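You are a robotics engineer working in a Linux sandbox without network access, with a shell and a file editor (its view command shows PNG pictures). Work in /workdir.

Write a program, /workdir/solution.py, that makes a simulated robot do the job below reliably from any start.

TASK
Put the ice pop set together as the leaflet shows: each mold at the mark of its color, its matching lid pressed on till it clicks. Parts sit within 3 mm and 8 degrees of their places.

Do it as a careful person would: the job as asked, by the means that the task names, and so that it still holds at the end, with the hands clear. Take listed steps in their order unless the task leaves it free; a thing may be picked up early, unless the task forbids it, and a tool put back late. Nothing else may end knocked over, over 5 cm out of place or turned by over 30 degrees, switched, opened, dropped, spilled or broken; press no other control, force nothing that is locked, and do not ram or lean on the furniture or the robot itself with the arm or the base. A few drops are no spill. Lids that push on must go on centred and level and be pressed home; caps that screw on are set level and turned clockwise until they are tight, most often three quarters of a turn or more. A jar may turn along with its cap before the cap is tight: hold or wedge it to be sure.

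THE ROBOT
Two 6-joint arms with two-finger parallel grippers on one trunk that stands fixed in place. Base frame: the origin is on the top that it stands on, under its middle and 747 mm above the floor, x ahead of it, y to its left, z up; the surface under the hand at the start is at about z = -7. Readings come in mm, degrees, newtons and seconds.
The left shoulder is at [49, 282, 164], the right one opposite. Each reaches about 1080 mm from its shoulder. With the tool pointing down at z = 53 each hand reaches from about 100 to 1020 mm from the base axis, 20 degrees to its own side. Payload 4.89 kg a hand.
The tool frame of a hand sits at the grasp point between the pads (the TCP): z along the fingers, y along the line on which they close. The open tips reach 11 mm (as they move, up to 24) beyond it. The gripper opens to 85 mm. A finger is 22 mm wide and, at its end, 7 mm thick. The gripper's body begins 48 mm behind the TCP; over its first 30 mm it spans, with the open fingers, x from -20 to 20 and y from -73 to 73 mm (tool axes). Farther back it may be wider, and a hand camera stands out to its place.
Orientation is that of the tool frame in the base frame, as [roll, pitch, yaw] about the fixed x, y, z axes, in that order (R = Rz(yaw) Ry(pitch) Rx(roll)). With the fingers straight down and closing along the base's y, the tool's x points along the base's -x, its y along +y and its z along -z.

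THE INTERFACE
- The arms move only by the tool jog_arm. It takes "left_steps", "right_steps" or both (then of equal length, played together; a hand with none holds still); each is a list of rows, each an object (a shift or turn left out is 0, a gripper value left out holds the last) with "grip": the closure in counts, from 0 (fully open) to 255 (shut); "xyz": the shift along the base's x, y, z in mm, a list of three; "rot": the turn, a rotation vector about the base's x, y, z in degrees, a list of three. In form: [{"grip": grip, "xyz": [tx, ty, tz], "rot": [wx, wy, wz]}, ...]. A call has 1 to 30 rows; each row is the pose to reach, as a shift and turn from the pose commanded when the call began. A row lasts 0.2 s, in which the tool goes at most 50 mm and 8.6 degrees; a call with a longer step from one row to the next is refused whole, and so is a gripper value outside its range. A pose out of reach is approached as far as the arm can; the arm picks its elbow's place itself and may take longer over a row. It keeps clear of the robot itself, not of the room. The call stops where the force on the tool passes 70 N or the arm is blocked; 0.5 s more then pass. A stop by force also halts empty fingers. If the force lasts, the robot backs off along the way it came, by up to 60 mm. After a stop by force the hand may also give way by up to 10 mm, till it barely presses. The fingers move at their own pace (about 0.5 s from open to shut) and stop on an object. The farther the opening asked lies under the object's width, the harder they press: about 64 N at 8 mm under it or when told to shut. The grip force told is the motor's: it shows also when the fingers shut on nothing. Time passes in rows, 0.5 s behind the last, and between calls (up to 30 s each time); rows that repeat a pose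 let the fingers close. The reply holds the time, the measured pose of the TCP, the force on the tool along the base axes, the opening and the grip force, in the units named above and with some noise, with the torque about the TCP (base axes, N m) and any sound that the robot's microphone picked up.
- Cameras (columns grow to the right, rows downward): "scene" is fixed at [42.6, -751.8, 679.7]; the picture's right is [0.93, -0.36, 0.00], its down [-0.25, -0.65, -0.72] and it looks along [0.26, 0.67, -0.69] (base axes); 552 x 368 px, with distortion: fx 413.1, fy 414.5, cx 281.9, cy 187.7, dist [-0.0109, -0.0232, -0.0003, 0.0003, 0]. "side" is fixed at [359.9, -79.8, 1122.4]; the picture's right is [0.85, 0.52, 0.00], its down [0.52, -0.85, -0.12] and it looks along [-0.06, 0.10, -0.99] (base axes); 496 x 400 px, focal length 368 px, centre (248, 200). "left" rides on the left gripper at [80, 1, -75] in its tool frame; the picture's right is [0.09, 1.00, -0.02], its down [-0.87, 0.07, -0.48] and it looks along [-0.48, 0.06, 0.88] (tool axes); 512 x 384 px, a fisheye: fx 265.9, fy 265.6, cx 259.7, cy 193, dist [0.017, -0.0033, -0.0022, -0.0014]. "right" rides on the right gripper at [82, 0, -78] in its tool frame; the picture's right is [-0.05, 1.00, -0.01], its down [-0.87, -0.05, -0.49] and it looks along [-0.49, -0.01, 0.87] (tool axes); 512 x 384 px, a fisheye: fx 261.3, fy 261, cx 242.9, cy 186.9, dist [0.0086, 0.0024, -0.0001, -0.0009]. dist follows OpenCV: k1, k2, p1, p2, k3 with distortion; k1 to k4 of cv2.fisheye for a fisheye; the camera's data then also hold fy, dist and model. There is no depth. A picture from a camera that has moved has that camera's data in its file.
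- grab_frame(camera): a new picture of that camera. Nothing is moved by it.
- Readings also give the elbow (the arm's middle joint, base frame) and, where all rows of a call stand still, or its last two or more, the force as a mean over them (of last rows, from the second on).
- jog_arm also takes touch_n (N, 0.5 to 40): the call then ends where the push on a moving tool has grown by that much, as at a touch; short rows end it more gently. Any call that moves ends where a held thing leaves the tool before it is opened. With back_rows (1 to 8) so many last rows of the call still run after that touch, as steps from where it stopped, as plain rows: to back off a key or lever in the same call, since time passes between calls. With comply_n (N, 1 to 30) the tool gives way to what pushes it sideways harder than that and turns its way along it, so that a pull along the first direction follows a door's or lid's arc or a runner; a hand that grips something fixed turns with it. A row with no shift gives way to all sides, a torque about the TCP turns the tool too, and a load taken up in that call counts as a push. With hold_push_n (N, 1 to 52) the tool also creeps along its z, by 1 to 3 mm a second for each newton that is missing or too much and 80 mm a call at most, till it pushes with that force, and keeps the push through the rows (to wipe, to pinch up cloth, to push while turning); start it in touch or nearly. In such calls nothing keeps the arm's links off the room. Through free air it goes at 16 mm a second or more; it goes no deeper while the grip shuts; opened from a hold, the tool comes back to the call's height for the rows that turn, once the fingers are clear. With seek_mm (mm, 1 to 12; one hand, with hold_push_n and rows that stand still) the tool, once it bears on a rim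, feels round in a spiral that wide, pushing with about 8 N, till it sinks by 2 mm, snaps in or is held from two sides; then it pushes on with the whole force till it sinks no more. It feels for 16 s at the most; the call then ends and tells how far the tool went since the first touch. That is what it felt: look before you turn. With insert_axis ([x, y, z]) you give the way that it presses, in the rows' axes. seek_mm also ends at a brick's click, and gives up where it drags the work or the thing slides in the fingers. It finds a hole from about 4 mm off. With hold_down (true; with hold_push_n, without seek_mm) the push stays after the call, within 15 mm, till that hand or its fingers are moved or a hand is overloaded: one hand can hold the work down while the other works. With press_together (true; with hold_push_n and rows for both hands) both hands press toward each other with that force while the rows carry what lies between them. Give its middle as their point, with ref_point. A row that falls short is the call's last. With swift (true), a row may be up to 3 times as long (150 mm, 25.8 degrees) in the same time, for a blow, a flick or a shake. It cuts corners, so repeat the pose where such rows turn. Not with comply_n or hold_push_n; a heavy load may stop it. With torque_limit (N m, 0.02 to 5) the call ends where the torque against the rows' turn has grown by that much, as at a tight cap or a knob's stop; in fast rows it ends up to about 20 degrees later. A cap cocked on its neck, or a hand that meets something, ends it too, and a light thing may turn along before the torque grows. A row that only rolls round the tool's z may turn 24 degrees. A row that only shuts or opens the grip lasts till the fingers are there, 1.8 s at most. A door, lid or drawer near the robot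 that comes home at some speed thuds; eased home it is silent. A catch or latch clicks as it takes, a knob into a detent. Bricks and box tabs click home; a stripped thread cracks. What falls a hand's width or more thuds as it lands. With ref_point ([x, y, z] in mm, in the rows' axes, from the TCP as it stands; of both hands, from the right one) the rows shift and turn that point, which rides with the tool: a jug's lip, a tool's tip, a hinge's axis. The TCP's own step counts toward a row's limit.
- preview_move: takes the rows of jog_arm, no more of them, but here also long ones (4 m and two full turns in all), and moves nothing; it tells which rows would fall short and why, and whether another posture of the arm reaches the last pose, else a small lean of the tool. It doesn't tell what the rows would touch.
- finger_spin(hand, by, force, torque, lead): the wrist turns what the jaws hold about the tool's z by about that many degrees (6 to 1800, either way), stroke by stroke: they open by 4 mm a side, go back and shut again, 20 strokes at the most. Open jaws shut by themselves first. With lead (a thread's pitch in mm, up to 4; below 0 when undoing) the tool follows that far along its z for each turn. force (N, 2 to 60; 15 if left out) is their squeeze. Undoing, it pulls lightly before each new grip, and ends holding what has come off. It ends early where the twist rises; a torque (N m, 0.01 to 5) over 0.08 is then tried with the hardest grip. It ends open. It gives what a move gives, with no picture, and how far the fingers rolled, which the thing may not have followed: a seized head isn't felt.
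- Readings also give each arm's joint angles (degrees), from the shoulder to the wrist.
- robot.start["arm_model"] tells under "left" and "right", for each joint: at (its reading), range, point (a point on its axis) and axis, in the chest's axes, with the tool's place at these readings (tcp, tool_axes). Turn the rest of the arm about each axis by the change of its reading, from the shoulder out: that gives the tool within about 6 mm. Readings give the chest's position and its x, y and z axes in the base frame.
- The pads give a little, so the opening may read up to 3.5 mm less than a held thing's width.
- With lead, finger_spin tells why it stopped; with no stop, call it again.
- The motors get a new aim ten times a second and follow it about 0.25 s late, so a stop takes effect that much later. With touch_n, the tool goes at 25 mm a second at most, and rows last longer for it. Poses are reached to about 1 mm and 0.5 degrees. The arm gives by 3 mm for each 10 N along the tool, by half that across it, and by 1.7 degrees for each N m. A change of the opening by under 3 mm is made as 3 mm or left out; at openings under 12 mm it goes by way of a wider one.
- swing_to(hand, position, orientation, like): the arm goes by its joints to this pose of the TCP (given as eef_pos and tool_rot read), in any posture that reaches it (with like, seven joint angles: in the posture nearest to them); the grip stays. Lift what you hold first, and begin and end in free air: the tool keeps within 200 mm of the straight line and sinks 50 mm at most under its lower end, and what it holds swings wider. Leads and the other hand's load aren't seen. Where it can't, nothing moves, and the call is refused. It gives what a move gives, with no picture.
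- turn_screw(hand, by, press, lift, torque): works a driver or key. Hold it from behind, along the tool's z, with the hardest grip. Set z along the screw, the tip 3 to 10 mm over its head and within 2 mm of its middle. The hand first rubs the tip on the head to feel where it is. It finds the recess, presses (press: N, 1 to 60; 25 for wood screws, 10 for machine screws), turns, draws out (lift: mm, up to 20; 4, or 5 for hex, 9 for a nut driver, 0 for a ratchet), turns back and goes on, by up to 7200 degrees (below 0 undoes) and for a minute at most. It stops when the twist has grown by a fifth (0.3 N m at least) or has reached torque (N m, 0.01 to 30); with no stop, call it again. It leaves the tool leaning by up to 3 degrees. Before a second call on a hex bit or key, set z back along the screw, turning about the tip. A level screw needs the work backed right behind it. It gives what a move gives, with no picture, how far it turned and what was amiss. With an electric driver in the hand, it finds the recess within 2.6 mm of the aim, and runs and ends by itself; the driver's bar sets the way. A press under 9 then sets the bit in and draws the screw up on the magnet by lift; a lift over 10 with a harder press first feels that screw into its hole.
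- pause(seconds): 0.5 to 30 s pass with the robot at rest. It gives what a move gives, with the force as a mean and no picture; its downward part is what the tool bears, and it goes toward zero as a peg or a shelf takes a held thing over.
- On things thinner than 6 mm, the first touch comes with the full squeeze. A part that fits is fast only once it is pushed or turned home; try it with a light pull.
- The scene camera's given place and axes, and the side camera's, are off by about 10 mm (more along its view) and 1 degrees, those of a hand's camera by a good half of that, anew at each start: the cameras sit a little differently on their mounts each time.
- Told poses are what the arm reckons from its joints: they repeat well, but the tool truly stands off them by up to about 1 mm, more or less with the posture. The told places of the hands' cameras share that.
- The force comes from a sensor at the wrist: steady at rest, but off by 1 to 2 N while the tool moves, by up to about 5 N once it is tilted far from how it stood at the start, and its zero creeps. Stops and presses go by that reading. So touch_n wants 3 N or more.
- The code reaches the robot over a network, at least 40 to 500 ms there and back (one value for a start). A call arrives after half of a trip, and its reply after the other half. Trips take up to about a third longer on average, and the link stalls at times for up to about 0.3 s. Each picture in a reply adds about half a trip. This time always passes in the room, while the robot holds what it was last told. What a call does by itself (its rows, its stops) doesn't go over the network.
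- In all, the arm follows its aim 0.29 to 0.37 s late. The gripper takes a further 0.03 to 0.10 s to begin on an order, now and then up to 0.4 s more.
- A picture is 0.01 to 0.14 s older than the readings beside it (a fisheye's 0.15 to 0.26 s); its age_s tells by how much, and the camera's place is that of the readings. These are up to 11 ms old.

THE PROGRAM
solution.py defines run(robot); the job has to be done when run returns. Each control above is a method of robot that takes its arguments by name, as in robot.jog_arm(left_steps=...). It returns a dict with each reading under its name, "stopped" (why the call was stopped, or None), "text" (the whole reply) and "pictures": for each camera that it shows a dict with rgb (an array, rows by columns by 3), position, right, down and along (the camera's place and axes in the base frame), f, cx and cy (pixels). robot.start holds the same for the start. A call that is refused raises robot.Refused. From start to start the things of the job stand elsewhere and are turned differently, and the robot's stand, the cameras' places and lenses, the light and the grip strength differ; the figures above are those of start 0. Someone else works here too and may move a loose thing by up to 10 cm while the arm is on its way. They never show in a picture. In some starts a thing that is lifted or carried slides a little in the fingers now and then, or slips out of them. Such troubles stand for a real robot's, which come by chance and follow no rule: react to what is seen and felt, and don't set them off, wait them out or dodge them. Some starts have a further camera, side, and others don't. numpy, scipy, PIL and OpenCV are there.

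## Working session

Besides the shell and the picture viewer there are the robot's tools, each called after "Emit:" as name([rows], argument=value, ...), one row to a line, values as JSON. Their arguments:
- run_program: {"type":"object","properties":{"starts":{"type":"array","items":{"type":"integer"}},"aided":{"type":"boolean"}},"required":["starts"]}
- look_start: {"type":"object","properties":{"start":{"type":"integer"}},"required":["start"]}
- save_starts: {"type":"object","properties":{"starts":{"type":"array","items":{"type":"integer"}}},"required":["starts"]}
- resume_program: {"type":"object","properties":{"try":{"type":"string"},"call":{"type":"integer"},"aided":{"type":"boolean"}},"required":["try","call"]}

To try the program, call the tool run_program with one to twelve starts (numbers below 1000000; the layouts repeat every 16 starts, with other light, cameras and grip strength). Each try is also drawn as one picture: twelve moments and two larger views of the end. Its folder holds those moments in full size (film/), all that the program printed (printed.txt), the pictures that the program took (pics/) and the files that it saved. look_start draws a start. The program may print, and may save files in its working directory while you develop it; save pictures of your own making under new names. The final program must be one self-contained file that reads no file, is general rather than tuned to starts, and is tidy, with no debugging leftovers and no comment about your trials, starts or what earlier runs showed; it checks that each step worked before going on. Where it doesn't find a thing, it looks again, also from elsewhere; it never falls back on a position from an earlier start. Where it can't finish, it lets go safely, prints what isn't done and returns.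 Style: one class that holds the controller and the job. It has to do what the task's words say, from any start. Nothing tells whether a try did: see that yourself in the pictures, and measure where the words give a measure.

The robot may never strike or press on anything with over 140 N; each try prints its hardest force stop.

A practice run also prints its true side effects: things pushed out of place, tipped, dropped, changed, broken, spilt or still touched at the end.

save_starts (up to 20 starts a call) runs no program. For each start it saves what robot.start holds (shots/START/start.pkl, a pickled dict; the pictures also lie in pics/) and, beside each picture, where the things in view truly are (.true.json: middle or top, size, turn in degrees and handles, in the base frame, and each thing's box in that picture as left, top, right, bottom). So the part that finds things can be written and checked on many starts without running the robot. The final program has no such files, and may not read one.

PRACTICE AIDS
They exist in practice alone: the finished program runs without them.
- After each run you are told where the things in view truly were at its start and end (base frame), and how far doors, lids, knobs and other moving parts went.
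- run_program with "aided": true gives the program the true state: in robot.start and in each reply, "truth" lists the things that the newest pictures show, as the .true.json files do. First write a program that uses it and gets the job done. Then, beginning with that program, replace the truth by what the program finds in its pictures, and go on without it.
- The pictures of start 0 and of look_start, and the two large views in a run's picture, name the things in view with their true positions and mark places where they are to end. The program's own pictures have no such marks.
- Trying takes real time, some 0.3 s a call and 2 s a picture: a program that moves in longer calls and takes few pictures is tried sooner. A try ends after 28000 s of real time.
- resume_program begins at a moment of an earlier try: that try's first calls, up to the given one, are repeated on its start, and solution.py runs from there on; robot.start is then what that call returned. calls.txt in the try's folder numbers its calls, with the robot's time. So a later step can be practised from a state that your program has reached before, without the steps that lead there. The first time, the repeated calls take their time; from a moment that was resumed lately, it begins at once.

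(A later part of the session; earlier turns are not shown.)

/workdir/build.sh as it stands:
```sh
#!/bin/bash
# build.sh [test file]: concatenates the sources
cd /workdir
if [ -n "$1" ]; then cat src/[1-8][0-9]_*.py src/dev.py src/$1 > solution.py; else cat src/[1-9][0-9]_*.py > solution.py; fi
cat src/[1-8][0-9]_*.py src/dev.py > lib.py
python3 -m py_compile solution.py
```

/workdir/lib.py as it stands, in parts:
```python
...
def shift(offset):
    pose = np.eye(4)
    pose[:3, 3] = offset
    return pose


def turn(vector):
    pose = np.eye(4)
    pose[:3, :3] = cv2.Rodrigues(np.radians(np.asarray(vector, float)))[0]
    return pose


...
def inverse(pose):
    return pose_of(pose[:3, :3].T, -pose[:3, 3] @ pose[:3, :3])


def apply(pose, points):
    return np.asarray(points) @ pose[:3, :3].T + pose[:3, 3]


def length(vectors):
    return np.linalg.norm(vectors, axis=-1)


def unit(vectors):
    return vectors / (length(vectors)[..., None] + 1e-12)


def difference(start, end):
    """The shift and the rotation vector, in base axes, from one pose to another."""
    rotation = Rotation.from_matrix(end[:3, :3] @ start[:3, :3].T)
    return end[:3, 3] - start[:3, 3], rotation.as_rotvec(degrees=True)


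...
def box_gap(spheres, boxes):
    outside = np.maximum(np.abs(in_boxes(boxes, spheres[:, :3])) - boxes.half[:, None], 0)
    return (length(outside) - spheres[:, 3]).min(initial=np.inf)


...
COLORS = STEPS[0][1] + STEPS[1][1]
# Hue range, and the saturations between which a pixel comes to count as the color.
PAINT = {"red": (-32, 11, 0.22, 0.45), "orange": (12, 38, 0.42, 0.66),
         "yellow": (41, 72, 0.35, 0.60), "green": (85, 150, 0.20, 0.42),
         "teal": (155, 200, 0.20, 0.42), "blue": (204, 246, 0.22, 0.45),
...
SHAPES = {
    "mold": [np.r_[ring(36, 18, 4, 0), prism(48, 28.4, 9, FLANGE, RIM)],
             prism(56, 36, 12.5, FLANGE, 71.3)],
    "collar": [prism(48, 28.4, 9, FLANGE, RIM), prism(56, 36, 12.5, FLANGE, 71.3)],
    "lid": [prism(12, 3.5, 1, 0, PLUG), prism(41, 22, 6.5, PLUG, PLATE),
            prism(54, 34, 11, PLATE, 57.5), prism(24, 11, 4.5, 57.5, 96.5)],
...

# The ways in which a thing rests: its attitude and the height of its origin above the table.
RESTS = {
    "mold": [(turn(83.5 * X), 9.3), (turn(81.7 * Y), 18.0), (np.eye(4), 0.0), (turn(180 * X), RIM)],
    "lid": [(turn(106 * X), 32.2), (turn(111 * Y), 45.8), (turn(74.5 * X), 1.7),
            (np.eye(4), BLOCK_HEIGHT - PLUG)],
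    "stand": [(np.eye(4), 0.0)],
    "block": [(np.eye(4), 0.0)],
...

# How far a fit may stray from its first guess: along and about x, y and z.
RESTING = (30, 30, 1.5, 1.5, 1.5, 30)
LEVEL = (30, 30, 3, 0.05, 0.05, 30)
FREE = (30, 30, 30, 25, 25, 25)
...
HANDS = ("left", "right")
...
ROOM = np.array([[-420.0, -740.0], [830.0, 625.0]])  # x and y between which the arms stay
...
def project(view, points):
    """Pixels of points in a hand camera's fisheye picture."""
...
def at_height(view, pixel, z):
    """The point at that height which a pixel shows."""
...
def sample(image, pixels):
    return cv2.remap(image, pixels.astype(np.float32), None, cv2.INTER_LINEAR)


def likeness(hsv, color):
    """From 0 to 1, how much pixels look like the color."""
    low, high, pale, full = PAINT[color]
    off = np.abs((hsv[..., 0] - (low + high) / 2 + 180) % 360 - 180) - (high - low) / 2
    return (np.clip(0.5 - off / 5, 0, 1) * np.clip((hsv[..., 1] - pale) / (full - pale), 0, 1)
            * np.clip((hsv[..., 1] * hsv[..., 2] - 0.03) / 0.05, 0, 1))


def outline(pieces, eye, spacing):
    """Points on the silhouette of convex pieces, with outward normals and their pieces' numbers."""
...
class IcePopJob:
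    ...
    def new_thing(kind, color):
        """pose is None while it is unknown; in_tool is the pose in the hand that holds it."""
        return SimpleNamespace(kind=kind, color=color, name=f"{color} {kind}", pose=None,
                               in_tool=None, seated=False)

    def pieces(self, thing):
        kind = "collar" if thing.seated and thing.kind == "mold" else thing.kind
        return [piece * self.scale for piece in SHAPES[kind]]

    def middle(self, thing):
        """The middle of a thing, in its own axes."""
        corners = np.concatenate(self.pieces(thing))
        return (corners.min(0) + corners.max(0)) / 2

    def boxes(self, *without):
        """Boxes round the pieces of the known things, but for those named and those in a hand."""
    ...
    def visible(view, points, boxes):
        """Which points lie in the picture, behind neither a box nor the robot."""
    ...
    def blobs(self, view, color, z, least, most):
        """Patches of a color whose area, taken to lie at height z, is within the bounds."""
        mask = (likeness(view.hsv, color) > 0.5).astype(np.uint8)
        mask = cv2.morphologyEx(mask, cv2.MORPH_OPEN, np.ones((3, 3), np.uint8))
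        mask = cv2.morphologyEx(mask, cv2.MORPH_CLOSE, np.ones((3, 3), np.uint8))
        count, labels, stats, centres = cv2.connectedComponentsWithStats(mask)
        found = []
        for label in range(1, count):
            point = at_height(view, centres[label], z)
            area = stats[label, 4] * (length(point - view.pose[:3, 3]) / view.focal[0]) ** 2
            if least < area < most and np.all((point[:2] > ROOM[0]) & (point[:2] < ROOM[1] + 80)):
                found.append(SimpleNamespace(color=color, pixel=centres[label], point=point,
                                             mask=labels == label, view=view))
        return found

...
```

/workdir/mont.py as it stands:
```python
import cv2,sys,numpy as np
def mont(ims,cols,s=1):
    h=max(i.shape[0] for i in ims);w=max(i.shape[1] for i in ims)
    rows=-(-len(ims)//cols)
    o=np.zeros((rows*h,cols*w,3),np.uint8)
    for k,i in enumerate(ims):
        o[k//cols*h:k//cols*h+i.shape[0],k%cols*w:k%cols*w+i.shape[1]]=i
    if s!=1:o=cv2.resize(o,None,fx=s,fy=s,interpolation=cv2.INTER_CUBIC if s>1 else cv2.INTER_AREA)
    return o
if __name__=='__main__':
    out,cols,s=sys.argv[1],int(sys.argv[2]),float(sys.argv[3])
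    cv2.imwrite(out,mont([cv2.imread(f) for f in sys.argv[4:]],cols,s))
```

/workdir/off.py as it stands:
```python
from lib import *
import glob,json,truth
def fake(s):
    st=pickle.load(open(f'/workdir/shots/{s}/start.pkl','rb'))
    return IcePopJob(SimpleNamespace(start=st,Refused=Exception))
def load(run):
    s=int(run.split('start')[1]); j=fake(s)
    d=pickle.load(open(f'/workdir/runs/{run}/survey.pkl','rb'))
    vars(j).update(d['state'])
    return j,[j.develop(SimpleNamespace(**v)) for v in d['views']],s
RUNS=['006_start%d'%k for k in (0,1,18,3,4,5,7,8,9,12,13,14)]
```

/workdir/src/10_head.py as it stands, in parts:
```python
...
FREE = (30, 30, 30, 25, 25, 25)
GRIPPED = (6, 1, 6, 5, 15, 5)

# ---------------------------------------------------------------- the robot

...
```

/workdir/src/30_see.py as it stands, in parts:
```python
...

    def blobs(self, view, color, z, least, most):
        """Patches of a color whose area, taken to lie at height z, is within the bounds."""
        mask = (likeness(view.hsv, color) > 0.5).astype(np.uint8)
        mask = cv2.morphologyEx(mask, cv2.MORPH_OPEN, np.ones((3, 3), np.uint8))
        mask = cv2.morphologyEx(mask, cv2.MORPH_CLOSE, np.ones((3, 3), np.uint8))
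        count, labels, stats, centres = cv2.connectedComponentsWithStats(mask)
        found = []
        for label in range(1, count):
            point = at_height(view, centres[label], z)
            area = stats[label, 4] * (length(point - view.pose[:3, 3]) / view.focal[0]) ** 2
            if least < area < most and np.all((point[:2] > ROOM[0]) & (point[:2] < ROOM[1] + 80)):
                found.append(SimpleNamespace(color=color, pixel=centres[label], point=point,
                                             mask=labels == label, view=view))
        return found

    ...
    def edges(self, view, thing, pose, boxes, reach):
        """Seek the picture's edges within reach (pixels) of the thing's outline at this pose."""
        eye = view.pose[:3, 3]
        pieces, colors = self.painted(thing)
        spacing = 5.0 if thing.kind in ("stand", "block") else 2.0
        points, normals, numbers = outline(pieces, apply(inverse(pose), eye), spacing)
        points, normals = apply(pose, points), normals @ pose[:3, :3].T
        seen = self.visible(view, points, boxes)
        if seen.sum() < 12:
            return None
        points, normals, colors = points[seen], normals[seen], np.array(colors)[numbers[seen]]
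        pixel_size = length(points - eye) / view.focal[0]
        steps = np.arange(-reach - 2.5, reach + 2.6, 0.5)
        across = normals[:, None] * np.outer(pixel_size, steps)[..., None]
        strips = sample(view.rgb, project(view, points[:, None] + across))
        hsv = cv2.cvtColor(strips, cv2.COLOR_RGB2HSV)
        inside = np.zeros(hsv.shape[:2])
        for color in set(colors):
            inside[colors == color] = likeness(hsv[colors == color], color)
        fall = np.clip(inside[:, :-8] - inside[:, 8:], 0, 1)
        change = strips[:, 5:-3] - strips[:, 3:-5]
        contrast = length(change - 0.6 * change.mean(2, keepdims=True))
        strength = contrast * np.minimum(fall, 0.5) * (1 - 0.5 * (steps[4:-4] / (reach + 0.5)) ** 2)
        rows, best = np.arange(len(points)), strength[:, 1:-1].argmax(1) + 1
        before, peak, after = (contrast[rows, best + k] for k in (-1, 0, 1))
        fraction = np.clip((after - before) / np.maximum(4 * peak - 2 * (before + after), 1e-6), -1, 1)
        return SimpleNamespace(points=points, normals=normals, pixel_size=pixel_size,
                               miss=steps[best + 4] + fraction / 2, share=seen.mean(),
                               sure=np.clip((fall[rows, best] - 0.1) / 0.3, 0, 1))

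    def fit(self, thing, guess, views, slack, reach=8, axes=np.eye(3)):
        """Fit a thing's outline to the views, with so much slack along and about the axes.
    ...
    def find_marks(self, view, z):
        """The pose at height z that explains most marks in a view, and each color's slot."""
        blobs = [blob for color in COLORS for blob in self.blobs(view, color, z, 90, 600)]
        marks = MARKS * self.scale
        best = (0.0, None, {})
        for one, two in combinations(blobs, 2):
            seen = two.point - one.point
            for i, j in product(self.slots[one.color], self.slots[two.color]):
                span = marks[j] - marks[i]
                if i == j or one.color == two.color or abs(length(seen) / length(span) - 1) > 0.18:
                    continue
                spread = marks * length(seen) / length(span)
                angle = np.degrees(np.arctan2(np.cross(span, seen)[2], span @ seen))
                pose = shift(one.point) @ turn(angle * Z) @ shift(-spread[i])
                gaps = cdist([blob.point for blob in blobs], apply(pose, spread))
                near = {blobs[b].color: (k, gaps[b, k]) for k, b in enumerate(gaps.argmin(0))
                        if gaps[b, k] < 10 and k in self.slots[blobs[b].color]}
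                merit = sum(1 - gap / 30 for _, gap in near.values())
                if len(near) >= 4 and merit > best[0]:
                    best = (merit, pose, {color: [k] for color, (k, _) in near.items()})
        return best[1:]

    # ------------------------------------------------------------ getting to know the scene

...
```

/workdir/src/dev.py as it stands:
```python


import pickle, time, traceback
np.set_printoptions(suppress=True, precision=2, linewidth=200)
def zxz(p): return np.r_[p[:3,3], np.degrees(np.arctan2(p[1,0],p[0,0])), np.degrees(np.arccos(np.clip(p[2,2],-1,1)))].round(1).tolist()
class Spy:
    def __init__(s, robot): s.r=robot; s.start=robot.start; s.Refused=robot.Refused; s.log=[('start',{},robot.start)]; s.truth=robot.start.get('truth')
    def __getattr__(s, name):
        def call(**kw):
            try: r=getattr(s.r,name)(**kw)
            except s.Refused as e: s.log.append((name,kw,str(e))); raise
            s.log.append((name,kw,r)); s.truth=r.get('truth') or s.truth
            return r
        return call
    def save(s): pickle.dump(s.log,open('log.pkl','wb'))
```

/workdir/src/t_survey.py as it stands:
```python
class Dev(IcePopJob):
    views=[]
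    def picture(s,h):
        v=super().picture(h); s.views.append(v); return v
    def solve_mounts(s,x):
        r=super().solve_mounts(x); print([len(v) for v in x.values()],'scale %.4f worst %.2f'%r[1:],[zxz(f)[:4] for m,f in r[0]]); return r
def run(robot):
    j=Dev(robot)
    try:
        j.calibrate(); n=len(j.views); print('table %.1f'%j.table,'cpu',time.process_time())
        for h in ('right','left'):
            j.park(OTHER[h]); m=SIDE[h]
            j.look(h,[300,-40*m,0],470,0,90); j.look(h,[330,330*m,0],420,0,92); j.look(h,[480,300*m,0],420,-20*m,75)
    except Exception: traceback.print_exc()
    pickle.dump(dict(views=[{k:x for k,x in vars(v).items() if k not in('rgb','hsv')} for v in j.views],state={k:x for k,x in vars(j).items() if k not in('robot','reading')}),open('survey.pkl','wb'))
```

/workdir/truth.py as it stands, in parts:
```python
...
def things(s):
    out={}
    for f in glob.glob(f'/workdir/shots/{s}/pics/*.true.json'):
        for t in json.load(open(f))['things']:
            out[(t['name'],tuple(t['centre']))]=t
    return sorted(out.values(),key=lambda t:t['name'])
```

```bash
cd /workdir && cat >> src/dev.py <<'E'
KINDS={'drying block':('block',29),'ice pop mold':('mold',43),'stick lid':('lid',48.3),'ice pop stand':('stand',35.75),'mold frame':('frame',0.15),'ice pop set leaflet':('leaflet',0)}
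def true_poses(truth):
    sc=[t['size'][0]/{'ice pop stand':252,'mold frame':242}[t['name']] for t in truth if t['name'] in('ice pop stand','mold frame')]
    if sc: true_poses.scale=np.mean(sc)
    return [(KINDS[t['name']][0], shift(t['centre'])@turn(t['yaw']*Z)@turn(t['tilt']*X)@shift(-KINDS[t['name']][1]*true_poses.scale*Z)) for t in truth if t['name'] in KINDS]
E
./build.sh t_survey.py
cat > a.py <<'E'
from off import *
def sil(j,v,kind,pose,er=3):
    m=np.zeros(v.raw.shape[:2],np.uint8)
    for p in SHAPES[kind]:
        cv2.fillConvexPoly(m,cv2.convexHull(project(v,apply(pose,p*j.scale)).round().astype(np.int32)),1)
    return cv2.erode(m,np.ones((er,er),np.uint8))>0
NOM=dict(red=0,orange=25,yellow=50,green=122,blue=221,purple=272)
for r in RUNS:
    j,vs,s=load(r)
    if s in(7,14): continue
    T=true_poses(truth.things(s))
    for h in HANDS:
        d={}
        for v in vs[-6:]:
            if v.hand!=h: continue
            allm=np.zeros(v.raw.shape[:2],bool)
            for k,p in T:
                if k=='lid': allm|=cv2.dilate(sil(j,v,k,p,1).astype(np.uint8),np.ones((7,7),np.uint8))>0
            for k,p in T:
                if k in('frame','leaflet'): continue
                if not j.visible(v,apply(p,[[0,0,40]]),j.boxes(j.frame))[0]: continue
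                m=sil(j,v,k,p)
                if k=='block': m&=~allm
                x=v.hsv[m]
                if len(x)<20: continue
                hh=np.median((x[:,0]+30)%360-30)
                c=min(NOM,key=lambda c:abs(NOM[c]-hh)) if k in('mold','lid') else k
                d.setdefault(c,[]).append(x)
            d.setdefault('table',[]).append(sample(v.hsv,project(v,np.array([[[x,y,0] for x in range(150,550,30) for y in range(-300,300,30)]])))[0])
        txt=''
        for c in('red','orange','yellow','block','table'):
            if c in d:
                x=np.concatenate(d[c]); x[:,0]=(x[:,0]+30)%360-30
                q=np.percentile(x,[10,50,90] if c!='table' else [20,35,55],axis=0)
                txt+=' %s h%2.0f,%2.0f,%2.0f s%2.0f,%2.0f,%2.0f v%2.0f|'%(c[0],*q[:,0],*q[:,1]*100,q[1,2]*100)
        print(s,h[0],txt)
E
python3 a.py
```

```text
0 l  r h 4, 6, 8 s56,76,85 v65| o h24,28,35 s55,79,90 v89| y h47,49,51 s59,74,85 v66| b h32,33,36 s29,32,35 v83| t h25,29,34 s 3, 5, 8 v49|
0 r  r h-4, 0, 4 s49,63,76 v50| o h19,23,25 s43,70,87 v73| y h44,47,49 s55,70,79 v78| b h29,31,32 s31,32,34 v79| t h23,27,34 s 5, 7,10 v48|
1 l  r h-0, 8,11 s41,66,87 v60| o h24,26,28 s63,81,90 v64| y h48,49,52 s61,78,86 v78| b h34,36,38 s27,38,41 v68| t h17,21,29 s 7, 9,11 v47|
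1 r  r h 3, 5,15 s21,73,81 v53| o h19,23,27 s64,78,87 v75| y h46,49,51 s64,77,87 v80| b h31,33,46 s29,36,39 v91| t h13,15,24 s 7, 9,12 v54|
18 l  r h 1, 3, 6 s46,79,84 v47| o h 4,18,23 s24,43,80 v69| y h43,48,49 s48,81,89 v54| b h34,35,36 s38,41,48 v59| t h36,37,40 s 6, 8,12 v38|
18 r  r h-4,-2,17 s34,72,79 v58| o h 7,21,37 s12,63,79 v57| y h35,46,48 s27,72,81 v65| b h31,32,33 s35,38,40 v72| t h30,33,37 s 7, 9,13 v43|
3 l  r h 4, 8,11 s54,81,92 v81| o h24,27,28 s75,91,100 v97| y h44,51,54 s50,62,84 v95| b h32,34,35 s34,37,47 v72| t h42,45,52 s10,12,14 v55|
3 r  r h-0, 1, 7 s42,58,65 v50| o h18,21,23 s51,73,83 v66| y h48,49,51 s56,75,84 v63| b h30,31,31 s32,34,36 v67| t h39,43,50 s10,12,14 v52|
4 l  r h-19,-5, 5 s24,40,73 v61| o h16,19,21 s59,76,84 v69| y h43,44,48 s55,69,75 v75| b h34,35,36 s36,40,42 v72| t h26,29,35 s10,13,18 v51|
4 r  r h-3, 3, 6 s53,70,77 v57| o h19,22,26 s59,71,80 v78| y h44,47,50 s57,71,84 v76| b h36,37,38 s37,40,42 v84| t h33,36,39 s12,15,23 v60|
5 l  r h-3,-2, 1 s63,81,92 v47| o h18,20,22 s66,82,91 v63| y h41,43,46 s65,78,84 v64| b h30,31,227 s 4,37,49 v65| t h35,38,41 s 8,10,12 v51|
5 r  r h-4,-2, 2 s59,68,75 v57| o h19,21,24 s64,81,90 v63| y h42,44,47 s39,63,80 v65| b h31,32,33 s34,36,39 v72| t h37,40,44 s 6, 9,10 v51|
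8 l  r h-2, 2, 4 s50,71,86 v55| o h20,24,25 s59,86,95 v75| y h44,47,58 s 4,50,83 v74| b h29,30,32 s33,37,45 v55| t h31,37,42 s 3, 4, 8 v51|
8 r  r h-2,-0, 8 s49,71,78 v63| o h24,27,30 s65,83,96 v84| y h46,49,53 s27,69,85 v92| b h31,33,34 s35,38,42 v85| t h34,39,45 s 4, 5, 8 v61|
9 l  r h-1, 6, 8 s46,76,86 v58| o h21,23,24 s66,83,90 v73| y h45,47,48 s68,83,89 v69| b h33,34,35 s35,38,40 v79| t h28,31,34 s 4,10,13 v58|
9 r  r h 1, 3,17 s44,70,83 v48| o h19,23,25 s51,69,90 v60| y h45,47,49 s65,81,91 v55| b h33,35,36 s35,38,40 v72| t h29,33,37 s 8,11,14 v55|
12 l  r h-8, 8,322 s19,61,88 v49| o h23,26,28 s64,91,100 v57| y h47,49,51 s59,77,86 v55| b h33,36,37 s35,39,44 v57| t h28,34,37 s 4, 8,13 v45|
12 r  r h 1, 3, 7 s61,76,85 v56| o h21,25,27 s53,80,92 v68| y h46,48,51 s58,77,93 v63| b h32,34,36 s27,37,41 v65| t h28,31,35 s 4, 6,11 v53|
13 l  r h-3,-1, 3 s36,65,78 v37| o h11,16,36 s17,51,75 v45| y h40,44,46 s46,77,86 v50| b h31,32,32 s35,38,45 v66| t h14,16,20 s 8,10,12 v43|
13 r  r h 3, 5, 7 s47,65,78 v43| o h18,23,28 s51,73,82 v52| y h45,49,51 s51,63,75 v62| b h33,34,35 s34,36,38 v72| t h18,20,24 s 9,10,12 v52|
```

```bash
cd /workdir && cat > a.py <<'E'
from off import *
j,vs,s=load('006_start9')
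T=true_poses(truth.things(s))
for v in vs:
    g=[]
    for k,p in T:
        if k in('lid','block'):
            t=j.new_thing(k,'red'); t.pose=p; j.things=[t]
            g.append(box_gap(v.robot,j.boxes()))
    print(v.hand,np.round(g))
E
python3 a.py | tail -16
```

```text
left [ 46.  15. 155.  74. 100. 255.  72.]
right [ 65.  77. 295.  76. 192. 257. 115.]
right [ 65.  77. 290.  76. 192. 257. 115.]
right [ 65.  77. 171.  76. 151. 257. 115.]
right [ 65.  77. 199.  76. 192. 257. 115.]
right [ 65.  77. 193.  76. 192. 257. 115.]
right [ 65.  77. 150.  72. 175. 257. 115.]
right [ 65.  77. 208.  76. 192. 257. 115.]
right [ 65.  77. 176.  76. 187. 257. 115.]
right [ 65.  77. 153.  76. 167. 257. 115.]
right [ 65.  77. 295.  76. 192. 257. 115.]
right [ 58.  41. 241.  71. 126. 257. 101.]
right [ 62.  51. 251.  70. 136. 257. 109.]
left [ 46.  15. 218.  74. 100. 255.  71.]
left [ 46.  15. 218.  74. 100. 255.  71.]
left [ 46.  15. 218.  74. 100. 255.  71.]
```

```bash
cd /workdir && python3 a.py | head -10; python3 mont.py v/a.png 3 0.7 $(ls runs/006_start9/pics/*t.png | sed -n '3p;10p;12p;21p;22p;24p'); ls runs/006_start9/film
```

```text
left [ 46.  15. 218.  74. 100. 255.  72.]
left [ 46.  15. 218.  74. 100. 255.  72.]
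left [ 46.  15. 174.  74. 100. 255.  72.]
left [ 46.  15. 201.  74. 100. 255.  72.]
left [ 46.  15. 193.  74. 100. 255.  72.]
left [ 46.  15. 146.  74. 100. 255.  72.]
left [ 46.  15. 208.  74. 100. 255.  72.]
left [ 46.  15. 181.  74. 100. 255.  72.]
left [ 46.  15. 155.  74. 100. 255.  72.]
right [ 65.  77. 295.  76. 192. 257. 115.]
00_0s.png
01_5s.png
02_18s.png
03_26s.png
04_33s.png
05_40s.png
06_52s.png
07_59s.png
08_66s.png
09_72s.png
10_83s.png
11_84s.png
```

View /workdir/v/a.png

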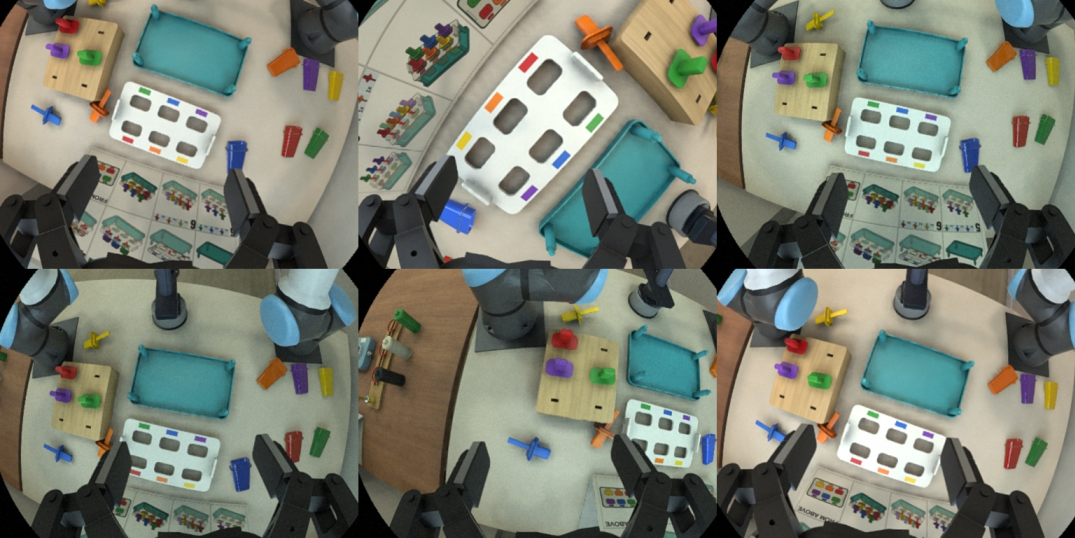

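```bash
cd /workdir && python3 - <<'E'
import re
s=open('src/30_see.py').read()
i=s.index('    # ------------------------------------------------------------ getting to know')
see,know=s[:i],s[i:]
see=see.replace('''    def blobs(self, view, color, z, least, most):
        """Patches of a color whose area, taken to lie at height z, is within the bounds."""
        mask = (likeness(view.hsv, color) > 0.5).astype(np.uint8)''','''    def blobs(self, view, color, z, least, most, level=0.5):
        """Patches of a color whose area, taken to lie at height z, is within the bounds."""
        mask = (likeness(view.hsv, color) > level).astype(np.uint8)''')
see=see.replace("self.blobs(view, color, z, 90, 600)]","self.blobs(view, color, z, 90, 650, 0.25)]")
see+='''    def silhouette(self, view, thing, pose):
        mask = np.zeros(view.raw.shape[:2], np.uint8)
        for piece in self.pieces(thing):
            corners = np.round(8 * project(view, apply(pose, piece))).astype(np.int32)
            cv2.fillConvexPoly(mask, cv2.convexHull(corners), 1, shift=3)
        return mask

    def guesses(self, thing, blob):
        """The resting poses of a thing whose silhouettes cover a blob best."""
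        view, mask, middle = blob.view, blob.mask.astype(np.uint8), self.middle(thing)
        ranked = []
        for attitude, height in RESTS[thing.kind]:
            z = self.table + height * self.scale + apply(attitude, middle)[2]
            target, row = at_height(view, blob.pixel, z), []
            for yaw in range(0, 180 if abs(attitude[2, 2]) > 0.9 else 360, 15):
                pose = shift(target) @ turn(yaw * Z) @ attitude @ shift(-middle)
                moments = cv2.moments(self.silhouette(view, thing, pose))
                pixel = np.divide([moments["m10"], moments["m01"]], max(moments["m00"], 1))
                pose = shift(target - at_height(view, pixel, z)) @ pose
                shape = self.silhouette(view, thing, pose)
                row.append((cv2.countNonZero(shape & mask) / cv2.countNonZero(shape | mask), pose))
            ranked += [guess for k, guess in enumerate(row)
                       if guess[0] >= max(row[k - 1][0], row[(k + 1) % len(row)][0], 0.4)]
        return [pose for _, pose in sorted(ranked, key=lambda guess: -guess[0])[:4]]

    def spot(self, thing, view):
        """The best fit of a thing to the blobs of its color, or None."""
        least, most, reach = (200, 7000, 8) if thing.color in COLORS else (12000, 70000, 16)
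        fits = [self.fit(thing, pose, [view], RESTING, reach)
                for blob in self.blobs(view, thing.color, self.table + 20, least, most, 0.35)
                if self.visible(view, blob.point[None] + 15 * Z, self.boxes(*self.things[:3], *self.parts.values()))[0]
                for pose in self.guesses(thing, blob)]
        return max((fit for fit in fits if fit.seen > 0.6), key=lambda fit: fit.score, default=None)

'''
open('src/30_see.py','w').write(see)
open('src/40_know.py','w').write(know)
E
./build.sh t_survey.py
cat > a.py <<'E'
from off import *
def err(kind,p,T,j):
    best=None
    for k,q in T:
        if k!=kind: continue
        m=np.array([0,0,45.])
        d=apply(p,m)-apply(q,m)
        a=min(length(difference(q,p)[1]),length(difference(q@turn(180*Z),p)[1]))
        if best is None or length(d)<length(best[0]): best=(d,a)
    return best
if __name__=='__main__':
  rows=[]
  for r in RUNS:
    j,vs,s=load(r)
    if s in(7,14): continue
    T=true_poses(truth.things(s))
    for n,v in enumerate(vs[-6:]):
        t0=time.process_time()
        for t in [j.stand,j.block,*j.parts.values()]:
            f=j.spot(t,v)
            if f:
                d,a=err(t.kind,f.pose,T,j)
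                rows.append((s,n,t.kind,t.color,f.score,f.seen,length(d),a,length(f.pose[:3,3]-v.pose[:3,3])))
    print(s,time.process_time()-t0)
  pickle.dump(rows,open('/tmp/rows.pkl','wb'))
  for kind in('stand','block','mold','lid'):
    good=[r[4] for r in rows if r[2]==kind and r[6]<8 and r[7]<15]
    bad=[r[4] for r in rows if r[2]==kind and not(r[6]<8 and r[7]<15)]
    print(kind,'good',np.histogram(good,np.arange(0,1.01,.1))[0],'bad',np.histogram(bad,np.arange(0,1.01,.1))[0])
E
python3 a.py; nproc
```

```text
0 1.309939759999999
1 1.4613771999999976
18 1.6213267190000025
3 1.5292003600000044
4 1.1871448789999945
5 1.870363858999994
8 1.5717421099999882
9 1.5351769199999978
12 2.0576226299999973
13 1.247781340000003
stand good [ 0  0  0  0  0  0  0  0  9 49] bad [0 0 0 0 0 0 0 0 1 1]
block good [ 0  0  0  0  0  0  0  4 16 21] bad [0 1 0 1 0 1 1 0 0 0]
mold good [  0   0   0   0   0   0   1   6  34 209] bad [ 0  0 21 24 16 11  6  7  2  3]
lid good [  0   0   0   0   0   1   8  14  33 157] bad [ 0  1  9 26 41 26 15  6  2 10]
2
```

```bash
cd /workdir && python3 - <<'E'
import pickle,numpy as np
rows=pickle.load(open('/tmp/rows.pkl','rb'))
for r in rows:
    if not(r[6]<8 and r[7]<15) and r[4]>0.66: print('BAD',r[:4],np.round(r[4:],2))
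for kind in('stand','block','mold','lid'):
    g=np.array([r[6:8] for r in rows if r[2]==kind and r[6]<8 and r[7]<15]); print(kind,np.percentile(g,[50,90,100],axis=0).round(1).T)
E
```

```text
BAD (0, 1, 'mold', 'yellow') [  0.67   1.   414.59 100.77 359.39]
BAD (0, 5, 'mold', 'yellow') [  0.76   0.61  41.03 114.6  445.41]
BAD (0, 5, 'lid', 'yellow') [  0.94   0.64 607.07  87.54 432.2 ]
BAD (1, 1, 'mold', 'purple') [  0.84   1.   397.84  96.43 345.85]
BAD (1, 2, 'mold', 'purple') [  0.75   1.   396.87  99.87 331.5 ]
BAD (1, 5, 'lid', 'yellow') [  0.88   0.65 565.76 109.36 436.86]
BAD (18, 0, 'lid', 'yellow') [  0.94   1.     5.41  93.49 470.9 ]
BAD (18, 0, 'lid', 'orange') [7.0000e-01 6.9000e-01 2.7474e+02 5.2530e+01 8.5363e+02]
BAD (18, 1, 'mold', 'purple') [  0.75   1.   396.6   93.94 349.85]
BAD (18, 1, 'lid', 'yellow') [  0.68   1.     4.45  94.43 433.28]
BAD (18, 1, 'lid', 'red') [  0.94   1.     5.02  94.   382.18]
BAD (18, 2, 'lid', 'yellow') [  0.68   1.     3.98  94.59 437.48]
BAD (18, 2, 'lid', 'red') [  0.99   1.     4.7   94.05 373.8 ]
BAD (18, 3, 'lid', 'yellow') [  0.95   1.     5.9   93.31 451.36]
BAD (18, 4, 'stand', 'teal') [  0.84   1.     8.13   4.42 537.41]
BAD (18, 4, 'lid', 'green') [  0.91   1.     8.85   1.08 737.93]
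BAD (18, 4, 'lid', 'yellow') [  0.94   1.    10.76  94.06 627.28]
BAD (18, 5, 'lid', 'green') [  0.69   1.   601.42 112.44 423.28]
BAD (18, 5, 'lid', 'yellow') [  0.96   1.     9.98  93.85 630.82]
BAD (18, 5, 'lid', 'orange') [  0.99   0.77  10.03   0.93 687.56]
BAD (3, 1, 'mold', 'blue') [  0.99   1.   560.97  84.16 408.35]
BAD (3, 2, 'lid', 'green') [  0.89   1.    12.49  88.24 475.42]
BAD (4, 0, 'mold', 'red') [  0.82   0.76  40.37 110.88 541.83]
BAD (4, 4, 'lid', 'green') [  0.68   1.   531.02  42.23 419.44]
BAD (4, 5, 'lid', 'green') [  0.73   1.   534.06  41.95 400.64]
BAD (5, 1, 'mold', 'red') [  0.74   1.   601.92  96.22 342.96]
BAD (5, 2, 'mold', 'red') [  0.71   1.   602.25  84.53 415.85]
BAD (8, 2, 'mold', 'green') [  0.98   1.     9.18   1.03 882.27]
BAD (8, 4, 'lid', 'green') [  0.7    1.   623.04  46.08 448.33]
BAD (8, 4, 'lid', 'orange') [7.5000e-01 6.7000e-01 5.3360e+01 1.1176e+02 6.8350e+02]
BAD (8, 5, 'lid', 'green') [  0.7    1.   624.17  47.88 425.95]
BAD (9, 0, 'lid', 'red') [  0.79   1.     8.11   1.89 572.73]
BAD (9, 2, 'lid', 'orange') [  0.67   1.     8.77  32.43 444.93]
BAD (12, 0, 'mold', 'green') [  0.95   1.    13.6   89.   605.37]
BAD (12, 1, 'mold', 'red') [  0.67   1.   482.11  97.72 371.31]
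BAD (12, 3, 'lid', 'blue') [  0.91   1.    14.94  88.63 546.62]
BAD (12, 5, 'lid', 'green') [6.9000e-01 1.0000e+00 1.5720e+01 3.1240e+01 7.5311e+02]
BAD (13, 1, 'mold', 'yellow') [  0.75   1.   498.73  98.73 334.91]
BAD (13, 2, 'mold', 'yellow') [  0.75   1.   497.06  94.31 328.94]
BAD (13, 5, 'stand', 'teal') [  0.98   0.61   8.36   1.69 587.11]
BAD (13, 5, 'lid', 'red') [  0.67   1.   490.7  123.72 421.06]
stand [[2.4 5.2 7. ]
 [0.8 1.8 4.3]]
block [[1.9 4.9 7.3]
 [0.5 1.2 1.5]]
mold [[2.2 4.5 7.6]
 [0.9 1.5 2.6]]
lid [[1.7 4.3 7.8]
 [0.6 1.6 8.9]]
```

```bash
cd /workdir && python3 - <<'E'
s=open('src/30_see.py').read()
s=s[:s.index('    def silhouette(')]
s=s.replace('''            if least < area < most and np.all((point[:2] > ROOM[0]) & (point[:2] < ROOM[1] + 80)):
                found.append(SimpleNamespace(color=color, pixel=centres[label], point=point,
                                             mask=labels == label, view=view))''','''            if least < area < most:
                found.append(SimpleNamespace(color=color, pixel=centres[label], point=point,
                                             size=stats[label, 4], mask=labels == label, view=view))''')
s+='''    def overlap(self, blob, thing, pose):
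        """How alike a blob and the thing's silhouette are, their middles laid on each other."""
        mask = np.zeros(blob.mask.shape, np.uint8)
        for piece in self.pieces(thing):
            corners = np.round(8 * project(blob.view, apply(pose, piece))).astype(np.int32)
            cv2.fillConvexPoly(mask, cv2.convexHull(corners), 1, shift=3)
        pixels = cv2.findNonZero(mask)
        if pixels is None:
            return 0.0
        pixels = np.round(pixels[:, 0] - pixels.mean(0) + blob.pixel).astype(int)
        columns, rows = np.clip(pixels, 0, np.subtract(mask.shape[::-1], 1)).T
        common = blob.mask[rows, columns].sum()
        return common / (len(pixels) + blob.size - common)

    def sites(self, thing, views):
        """Places where the views show the thing's color, each with its blobs, the nearest first."""
        found = []
        if thing.color in COLORS:
            blobs = [blob for view in views
                     for blob in self.blobs(view, thing.color, self.table + 40, 250, 9000, 0.35)]
            for pair in combinations(blobs, 2):
                eyes = np.array([blob.view.pose[:3, 3] for blob in pair])
                rays = unit([blob.point for blob in pair] - eyes)
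                if length(np.cross(*rays)) > 0.17:
                    depths = np.linalg.lstsq(rays.T * [1, -1], eyes[1] - eyes[0], rcond=None)[0]
                    ends = eyes + rays * depths[:, None]
                    if length(ends[1] - ends[0]) < 18:
                        found.append((depths.max(), ends.mean(0), pair))
        else:
            found = [(length(blob.point - view.pose[:3, 3]), blob.point, [blob]) for view in views
                     for blob in self.blobs(view, thing.color, self.table + self.middle(thing)[2],
                                            12000, 70000, 0.35)]
        sites = []
        for _, point, blobs in sorted(found, key=lambda site: site[0]):
            if (np.all((point[:2] > ROOM[0]) & (point[:2] < ROOM[1])) and -15 < point[2] - self.table < 180
                    and sum(length(point - other) < 30 for other, _ in sites) < 2):
                sites.append((point, blobs))
        return sites

    def spot(self, thing, views):
        """The best fit of a thing anywhere in the views, or None."""
        slack, reach = (FREE, 12) if thing.color in COLORS else (LEVEL, 24)
        fits = []
        for point, blobs in self.sites(thing, views):
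            guesses = []
            for tilt in TILTS[thing.kind]:
                poses = [shift(point) @ turn(yaw * Z) @ turn(tilt) @ shift(-self.middle(thing))
                         for yaw in range(0, 360 if length(tilt) % 180 else 180, 15)]
                merits = np.array([np.mean([self.overlap(blob, thing, pose) for blob in blobs])
                                   for pose in poses])
                peaks = merits >= np.maximum(np.roll(merits, 1), np.roll(merits, -1)).clip(0.4)
                guesses += [(merits[k], poses[k]) for k in np.flatnonzero(peaks)]
            fits += [self.fit(thing, pose, [blob.view for blob in blobs], slack, reach)
                     for _, pose in sorted(guesses, key=lambda guess: -guess[0])[:4]]
        return max((fit for fit in fits if fit.seen > 0.6), key=lambda fit: fit.score, default=None)

'''
open('src/30_see.py','w').write(s)
s=open('src/10_head.py').read()
i=s.index('# The ways in which a thing rests'); k=s.index('# How far a fit may stray')
s=s[:i]+'''# The tilts from which the search for a thing's pose sets out.
TILTS = {
    "mold": [0 * X, 40 * X, 83.5 * X, 125 * X, 180 * X, 40 * Y, 82 * Y, 125 * Y],
    "lid": [0 * X, 35 * X, 72 * X, 106 * X, 140 * X, 35 * Y, 70 * Y, 111 * Y],
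    "stand": [0 * X],
    "block": [0 * X],
}

'''+s[k:]
s=s.replace('"red": (-32, 11, 0.22, 0.45), "orange": (12, 38, 0.42, 0.66)','"red": (-32, 12, 0.22, 0.45), "orange": (13, 37, 0.42, 0.66)').replace('"yellow": (41, 72,','"yellow": (39, 72,')
s=s.replace('''        corners = np.concatenate(self.pieces(thing))
        return (corners.min(0) + corners.max(0)) / 2''','''        return np.concatenate(self.pieces(thing)).mean(0)''')
open('src/10_head.py','w').write(s)
E
./build.sh t_survey.py
python3 -c "
from lib import *
for k in SHAPES: print(k,np.concatenate(SHAPES[k]).mean(0))"
```

```text
mold [ 0.   -0.   59.06]
collar [ 0.   -0.   73.83]
lid [-0.    0.   52.44]
frame [-0.   -0.   -5.29]
stand [ 0.    0.   48.48]
block [-0.  0. 29.]
leaflet [ -0. 162. -16.]
```

```bash
cd /workdir && python3 - <<'E'
s=open('src/10_head.py').read()
s=s.replace('''        return np.concatenate(self.pieces(thing)).mean(0)''','''        return MIDDLES[thing.kind] * self.scale * Z''')
s=s.replace('''# The tilts from which''','''# The height on a thing at which the middle of its silhouette lies.
MIDDLES = {"mold": 47.0, "lid": 57.0, "frame": 0.0, "stand": 12.0, "block": 42.0}

# The tilts from which''')
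open('src/10_head.py','w').write(s)
E
./build.sh t_survey.py
cat > a.py <<'E'
from off import *
def err(kind,p,T,j):
    best=None
    for k,q in T:
        if k!=kind: continue
        m=np.array([0,0,45.])
        d=apply(p,m)-apply(q,m)
        a=min(length(difference(q,p)[1]),length(difference(q@turn(180*Z),p)[1]))
        if best is None or length(d)<length(best[0]): best=(d,a)
    return best
if __name__=='__main__':
  rows=[]
  for r in RUNS:
    j,vs,s=load(r)
    if s in(7,14): continue
    T=true_poses(truth.things(s))
    for n,v in enumerate([vs[-6:-3],vs[-3:]]):
        t0=time.process_time()
        for t in [j.stand,j.block,*j.parts.values()]:
            f=j.spot(t,v)
            if f:
                d,a=err(t.kind,f.pose,T,j)
                rows.append((s,n,t.kind,t.color,f.score,f.seen,length(d),a,*f.pose[:3,3]))
            own=(t.kind=='mold')==(n==1)
            if f and not(length(d)<12 and a<15) and f.score>.66: print('BAD',rows[-1][:4],np.round(rows[-1][4:],2).tolist())
            elif own and (not f or f.score<.7): print('MISS',s,n,t.name,f and np.round(rows[-1][4:],2).tolist())
  print(s,time.process_time()-t0)
  for kind in('stand','block','mold','lid'):
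    good=[r[4] for r in rows if r[2]==kind and r[6]<12 and r[7]<15]
    bad=[r[4] for r in rows if r[2]==kind and not(r[6]<12 and r[7]<15)]
    print(kind,'good',np.histogram(good,np.arange(0,1.01,.1))[0],'bad',np.histogram(bad,np.arange(0,1.01,.1))[0])
E
python3 a.py
```

```text
BAD (0, 0, 'mold', 'yellow') [1.0, 1.0, 7.27, 75.8, 218.68, 382.83, -10.03]
MISS 0 0 blue lid [0.57, 1.0, 464.35, 91.86, 324.19, 252.75, -48.78]
BAD (0, 0, 'lid', 'green') [0.86, 1.0, 1.85, 17.44, 190.84, -479.11, 24.03]
BAD (0, 0, 'lid', 'orange') [0.91, 1.0, 4.08, 21.73, 497.93, -197.98, 22.55]
BAD (0, 1, 'mold', 'green') [0.78, 1.0, 7.29, 51.29, 350.37, 465.99, 7.77]
BAD (1, 0, 'mold', 'purple') [0.96, 1.0, 17.05, 74.47, 309.49, 443.37, -0.83]
MISS 1 0 blue lid [0.43, 1.0, 405.66, 92.54, 315.97, 180.04, -27.73]
MISS 1 0 orange lid [0.45, 1.0, 451.57, 138.94, 184.41, 220.59, -42.1]
BAD (1, 1, 'mold', 'blue') [0.91, 1.0, 1.16, 21.69, 263.75, 160.93, 6.15]
BAD (1, 1, 'mold', 'green') [0.85, 0.75, 5.64, 174.12, 455.1, 183.33, 14.06]
BAD (1, 1, 'lid', 'green') [0.7, 0.83, 402.16, 88.25, 388.32, 154.24, -43.17]
BAD (18, 0, 'lid', 'yellow') [0.81, 1.0, 4.65, 96.36, 207.11, -154.49, 44.05]
BAD (18, 0, 'lid', 'red') [0.73, 1.0, 6.19, 93.85, 306.37, -422.89, 39.36]
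BAD (18, 1, 'mold', 'blue') [0.85, 1.0, 5.49, 20.32, 255.59, 221.66, 8.58]
MISS 18 1 orange mold None
BAD (18, 1, 'lid', 'purple') [0.79, 1.0, 21.09, 51.03, 306.41, -271.36, 42.44]
BAD (18, 1, 'lid', 'blue') [0.99, 1.0, 23.48, 2.39, 341.84, -441.74, 12.4]
BAD (18, 1, 'lid', 'yellow') [0.79, 1.0, 9.18, 92.25, 202.51, -154.7, 39.59]
MISS 3 0 purple lid [0.47, 1.0, 502.08, 74.5, 325.1, 341.75, 23.25]
BAD (3, 0, 'lid', 'blue') [0.87, 1.0, 5.8, 19.0, 385.63, -368.73, 13.71]
MISS 3 0 orange lid [0.42, 1.0, 592.45, 141.1, 315.57, 367.37, 49.99]
BAD (3, 0, 'lid', 'red') [0.98, 0.62, 635.45, 142.37, 493.19, 461.97, -45.06]
BAD (3, 1, 'mold', 'blue') [0.8, 1.0, 583.02, 96.44, 382.58, -404.09, 2.58]
BAD (3, 1, 'lid', 'blue') [0.79, 1.0, 14.54, 57.28, 398.21, -389.26, 40.77]
BAD (4, 0, 'lid', 'orange') [0.93, 1.0, 1.17, 17.04, 525.85, -247.32, 26.4]
MISS 4 1 red mold None
BAD (4, 1, 'lid', 'purple') [0.95, 1.0, 10.98, 34.68, 289.2, -196.07, 22.42]
BAD (4, 1, 'lid', 'blue') [0.76, 0.92, 34.21, 32.28, 454.83, -329.83, -21.15]
BAD (4, 1, 'lid', 'yellow') [0.86, 1.0, 4.94, 23.21, 157.7, -195.62, 29.22]
BAD (5, 1, 'lid', 'blue') [0.79, 0.92, 43.15, 120.06, 447.05, -281.03, 115.38]
BAD (8, 0, 'mold', 'purple') [0.75, 1.0, 455.96, 111.97, 455.25, -301.91, 89.63]
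BAD (8, 0, 'lid', 'purple') [0.93, 1.0, 4.26, 25.93, 479.09, -321.36, 6.82]
MISS 8 0 blue lid [0.55, 0.98, 460.81, 111.1, 530.4, 229.42, 7.42]
MISS 8 0 orange lid [0.42, 1.0, 378.44, 103.52, 259.82, 179.83, 57.64]
MISS 8 1 blue mold None
BAD (8, 1, 'mold', 'yellow') [0.71, 1.0, 410.99, 61.42, 84.19, -118.75, 27.4]
BAD (8, 1, 'lid', 'orange') [0.84, 0.63, 9.86, 44.32, 474.83, -231.98, 21.25]
MISS 9 1 blue mold None
BAD (12, 0, 'mold', 'blue') [0.83, 0.62, 12.18, 155.32, 574.07, 444.17, 14.74]
BAD (12, 1, 'mold', 'green') [0.83, 1.0, 3.2, 49.03, 352.12, 431.24, 3.01]
BAD (12, 1, 'lid', 'blue') [0.93, 1.0, 5.01, 81.96, 607.93, -193.17, 25.17]
BAD (12, 1, 'lid', 'red') [0.84, 0.73, 15.02, 43.05, 378.81, -242.4, 26.82]
MISS 13 0 green lid [0.54, 1.0, 22.08, 78.66, 210.29, -472.87, 32.4]
BAD (13, 1, 'mold', 'blue') [0.89, 1.0, 4.04, 58.66, 486.12, 251.39, -10.2]
MISS 13 1 orange mold None
MISS 13 1 red mold [0.64, 1.0, 0.83, 14.19, 259.11, 189.23, 7.78]
14 3.8237880190000055
stand good [ 0  0  0  0  0  0  0  0  1 19] bad [0 0 0 0 0 0 0 0 0 0]
block good [ 0  0  0  0  0  0  0  1  7 12] bad [0 0 0 0 0 0 0 0 0 0]
mold good [ 0  0  0  0  0  0  1  5 10 63] bad [ 0  0  1  5 10  4  3  3  6  3]
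lid good [ 0  0  0  0  0  0  1  2 13 48] bad [ 0  0  5 11  7  7  2  6  6  7]
```

```bash
cd /workdir && python3 - <<'E'
s=open('src/30_see.py').read()
s=s[:s.index('    def sites(')]
s+='''    def sites(self, thing, views, resting):
        """Blobs that may show the thing, with the tilts that it may have and its middle for each.

        A resting thing's height is known. Any other is placed where the rays of two blobs meet.
        """
        bounds = (250, 9000) if thing.color in COLORS else (12000, 70000)
        blobs = [blob for view in views
                 for blob in self.blobs(view, thing.color, self.table + 30, *bounds, level=0.35)
                 if length(blob.point - view.pose[:3, 3]) < SIGHT]
        if resting:
            for blob in blobs:
                yield [blob], [(tilt, at_height(blob.view, blob.pixel, self.table + self.scale * z))
                               for tilt, z in RESTS[thing.kind]]
            return
        for pair in combinations(blobs, 2):
            eyes = np.array([blob.view.pose[:3, 3] for blob in pair])
            rays = unit([blob.point for blob in pair] - eyes)
            depths = np.linalg.lstsq(rays.T * [1, -1], eyes[1] - eyes[0], rcond=None)[0]
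            ends = eyes + rays * depths[:, None]
            if length(np.cross(*rays)) > 0.25 and length(ends[1] - ends[0]) < 15:
                yield pair, [(tilt, ends.mean(0)) for tilt in TILTS]

    def spot(self, thing, views, resting=True):
        """The best fit of a thing anywhere in the views, or None."""
        slack, reach = (RESTING if resting else FREE, 12) if thing.color in COLORS else (LEVEL, 24)
        fits = []
        for blobs, options in self.sites(thing, views, resting):
            guesses = []
            for tilt, point in options:
                if np.any(point < [*ROOM[0], self.table - 10]) or np.any(point > [*ROOM[1], 200]):
                    continue
                poses = [shift(point) @ turn(yaw * Z) @ turn(tilt) @ shift(-self.middle(thing))
                         for yaw in range(0, 360 if length(tilt) % 180 else 180, 15)]
                merits = np.array([np.mean([self.overlap(blob, thing, pose) for blob in blobs])
                                   for pose in poses])
                peaks = merits >= np.maximum(np.roll(merits, 1), np.roll(merits, -1)).clip(0.4)
                guesses += [(merits[k], poses[k]) for k in np.flatnonzero(peaks)]
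            for _, pose in sorted(guesses, key=lambda guess: -guess[0])[:4]:
                pose = self.fit(thing, pose, [blob.view for blob in blobs], slack, reach).pose
                fits.append(self.fit(thing, pose, views, slack, 5))
        return max((fit for fit in fits if fit.seen > 0.6), key=lambda fit: fit.score, default=None)

'''
s=s.replace("        if seen.sum() < 12:\n","        if seen.sum() < 12 or length(pose[:3, 3] - eye) > SIGHT:\n")
open('src/30_see.py','w').write(s)
s=open('src/10_head.py').read()
i=s.index('# The tilts from which'); k=s.index('# How far a fit may stray')
s=s[:i]+'''# The ways in which a thing rests: its tilt and the height of its middle above the table.
RESTS = {
    "mold": [(83.5 * X, 14.6), (81.7 * Y, 24.8), (0 * X, 47.0), (180 * X, 39.0)],
    "lid": [(106 * X, 16.5), (111 * Y, 25.4), (74.5 * X, 16.9), (0 * X, 66.0)],
    "stand": [(0 * X, 12.0)],
    "block": [(0 * X, 42.0)],
}
TILTS = [0 * X, 180 * X] + [angle * axis for angle in (35, 75, 105, 145) for axis in (X, Y)]

'''+s[k:]
s=s.replace('GRIPPED = (6, 1, 6, 5, 15, 5)\n','GRIPPED = (6, 1, 6, 5, 15, 5)\nSIGHT = 640.0  # no outline is trusted from farther off\n')
open('src/10_head.py','w').write(s)
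E
./build.sh t_survey.py; python3 a.py
```

```text
BAD (18, 0, 'lid', 'yellow') [0.79, 1.0, 4.68, 93.76, 207.25, -154.71, 43.58]
BAD (18, 0, 'lid', 'red') [0.79, 1.0, 5.64, 94.17, 306.62, -422.72, 40.27]
MISS 18 1 orange mold None
BAD (18, 1, 'lid', 'yellow') [0.83, 1.0, 10.71, 93.76, 200.75, -154.35, 39.85]
BAD (4, 0, 'mold', 'yellow') [0.81, 1.0, 13.51, 88.38, 376.5, 473.79, 14.41]
BAD (4, 0, 'mold', 'red') [0.86, 0.74, 40.32, 110.86, 504.44, 197.85, -3.79]
BAD (8, 0, 'mold', 'blue') [0.73, 0.73, 13.2, 89.11, 606.46, 224.69, 7.88]
BAD (12, 1, 'lid', 'blue') [0.93, 1.0, 14.89, 88.66, 600.02, -190.65, 36.72]
MISS 13 0 green lid [0.51, 1.0, 11.22, 72.06, 222.13, -449.35, 6.57]
MISS 13 1 purple mold [0.63, 1.0, 2.9, 0.98, 377.49, 267.04, 5.18]
MISS 13 1 orange mold [0.58, 1.0, 13.98, 86.15, 524.84, 173.73, 16.1]
MISS 13 1 red mold [0.6, 1.0, 2.86, 1.17, 256.25, 189.44, 5.45]
14 7.012150948000027
stand good [ 0  0  0  0  0  0  1  0  7 12] bad [0 0 0 0 0 0 0 0 0 0]
block good [0 0 0 0 0 0 0 2 9 9] bad [0 0 0 0 0 0 0 0 0 0]
mold good [ 0  0  0  0  0  0  2  9 20 67] bad [0 0 5 5 2 4 2 1 2 0]
lid good [ 0  0  0  0  0  0  2  4 19 73] bad [0 0 7 4 4 3 0 2 1 1]
```

```bash
cd /workdir && cat >> src/dev.py <<'E'
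def draw(j,v,items,sc=1):
    im=cv2.resize(np.ascontiguousarray(v.raw[...,::-1]),None,fx=sc,fy=sc,interpolation=cv2.INTER_CUBIC)
    for pieces,pose,col in items:
        pts=apply(pose,outline(pieces,apply(inverse(pose),v.pose[:3,3]),2.5)[0])
        for p in project(v,pts):
            cv2.circle(im,tuple(((p+.5)*sc-.5).round().astype(int).tolist()),0,col,-1)
    return im
def draw_world(j,v,sc=1): return draw(j,v,[(j.pieces(t),t.pose,(255,0,255)) for t in j.things if t.pose is not None],sc)
E
./build.sh t_survey.py; cat > b.py <<'E'
from off import *
from mont import mont
ims=[]
for r,ks in(('006_start13',(-5,-3,-2,-1)),('006_start18',(-3,-1))):
    j,vs,s=load(r); T=true_poses(truth.things(s))
    for k in ks: ims.append(draw(j,vs[k],[([p*j.scale for p in SHAPES[k]],q,(0,0,0)) for k,q in T if k!='leaflet']))
cv2.imwrite('v/a.png',mont(ims,3))
E
python3 b.py
```

```text
(no output)
```

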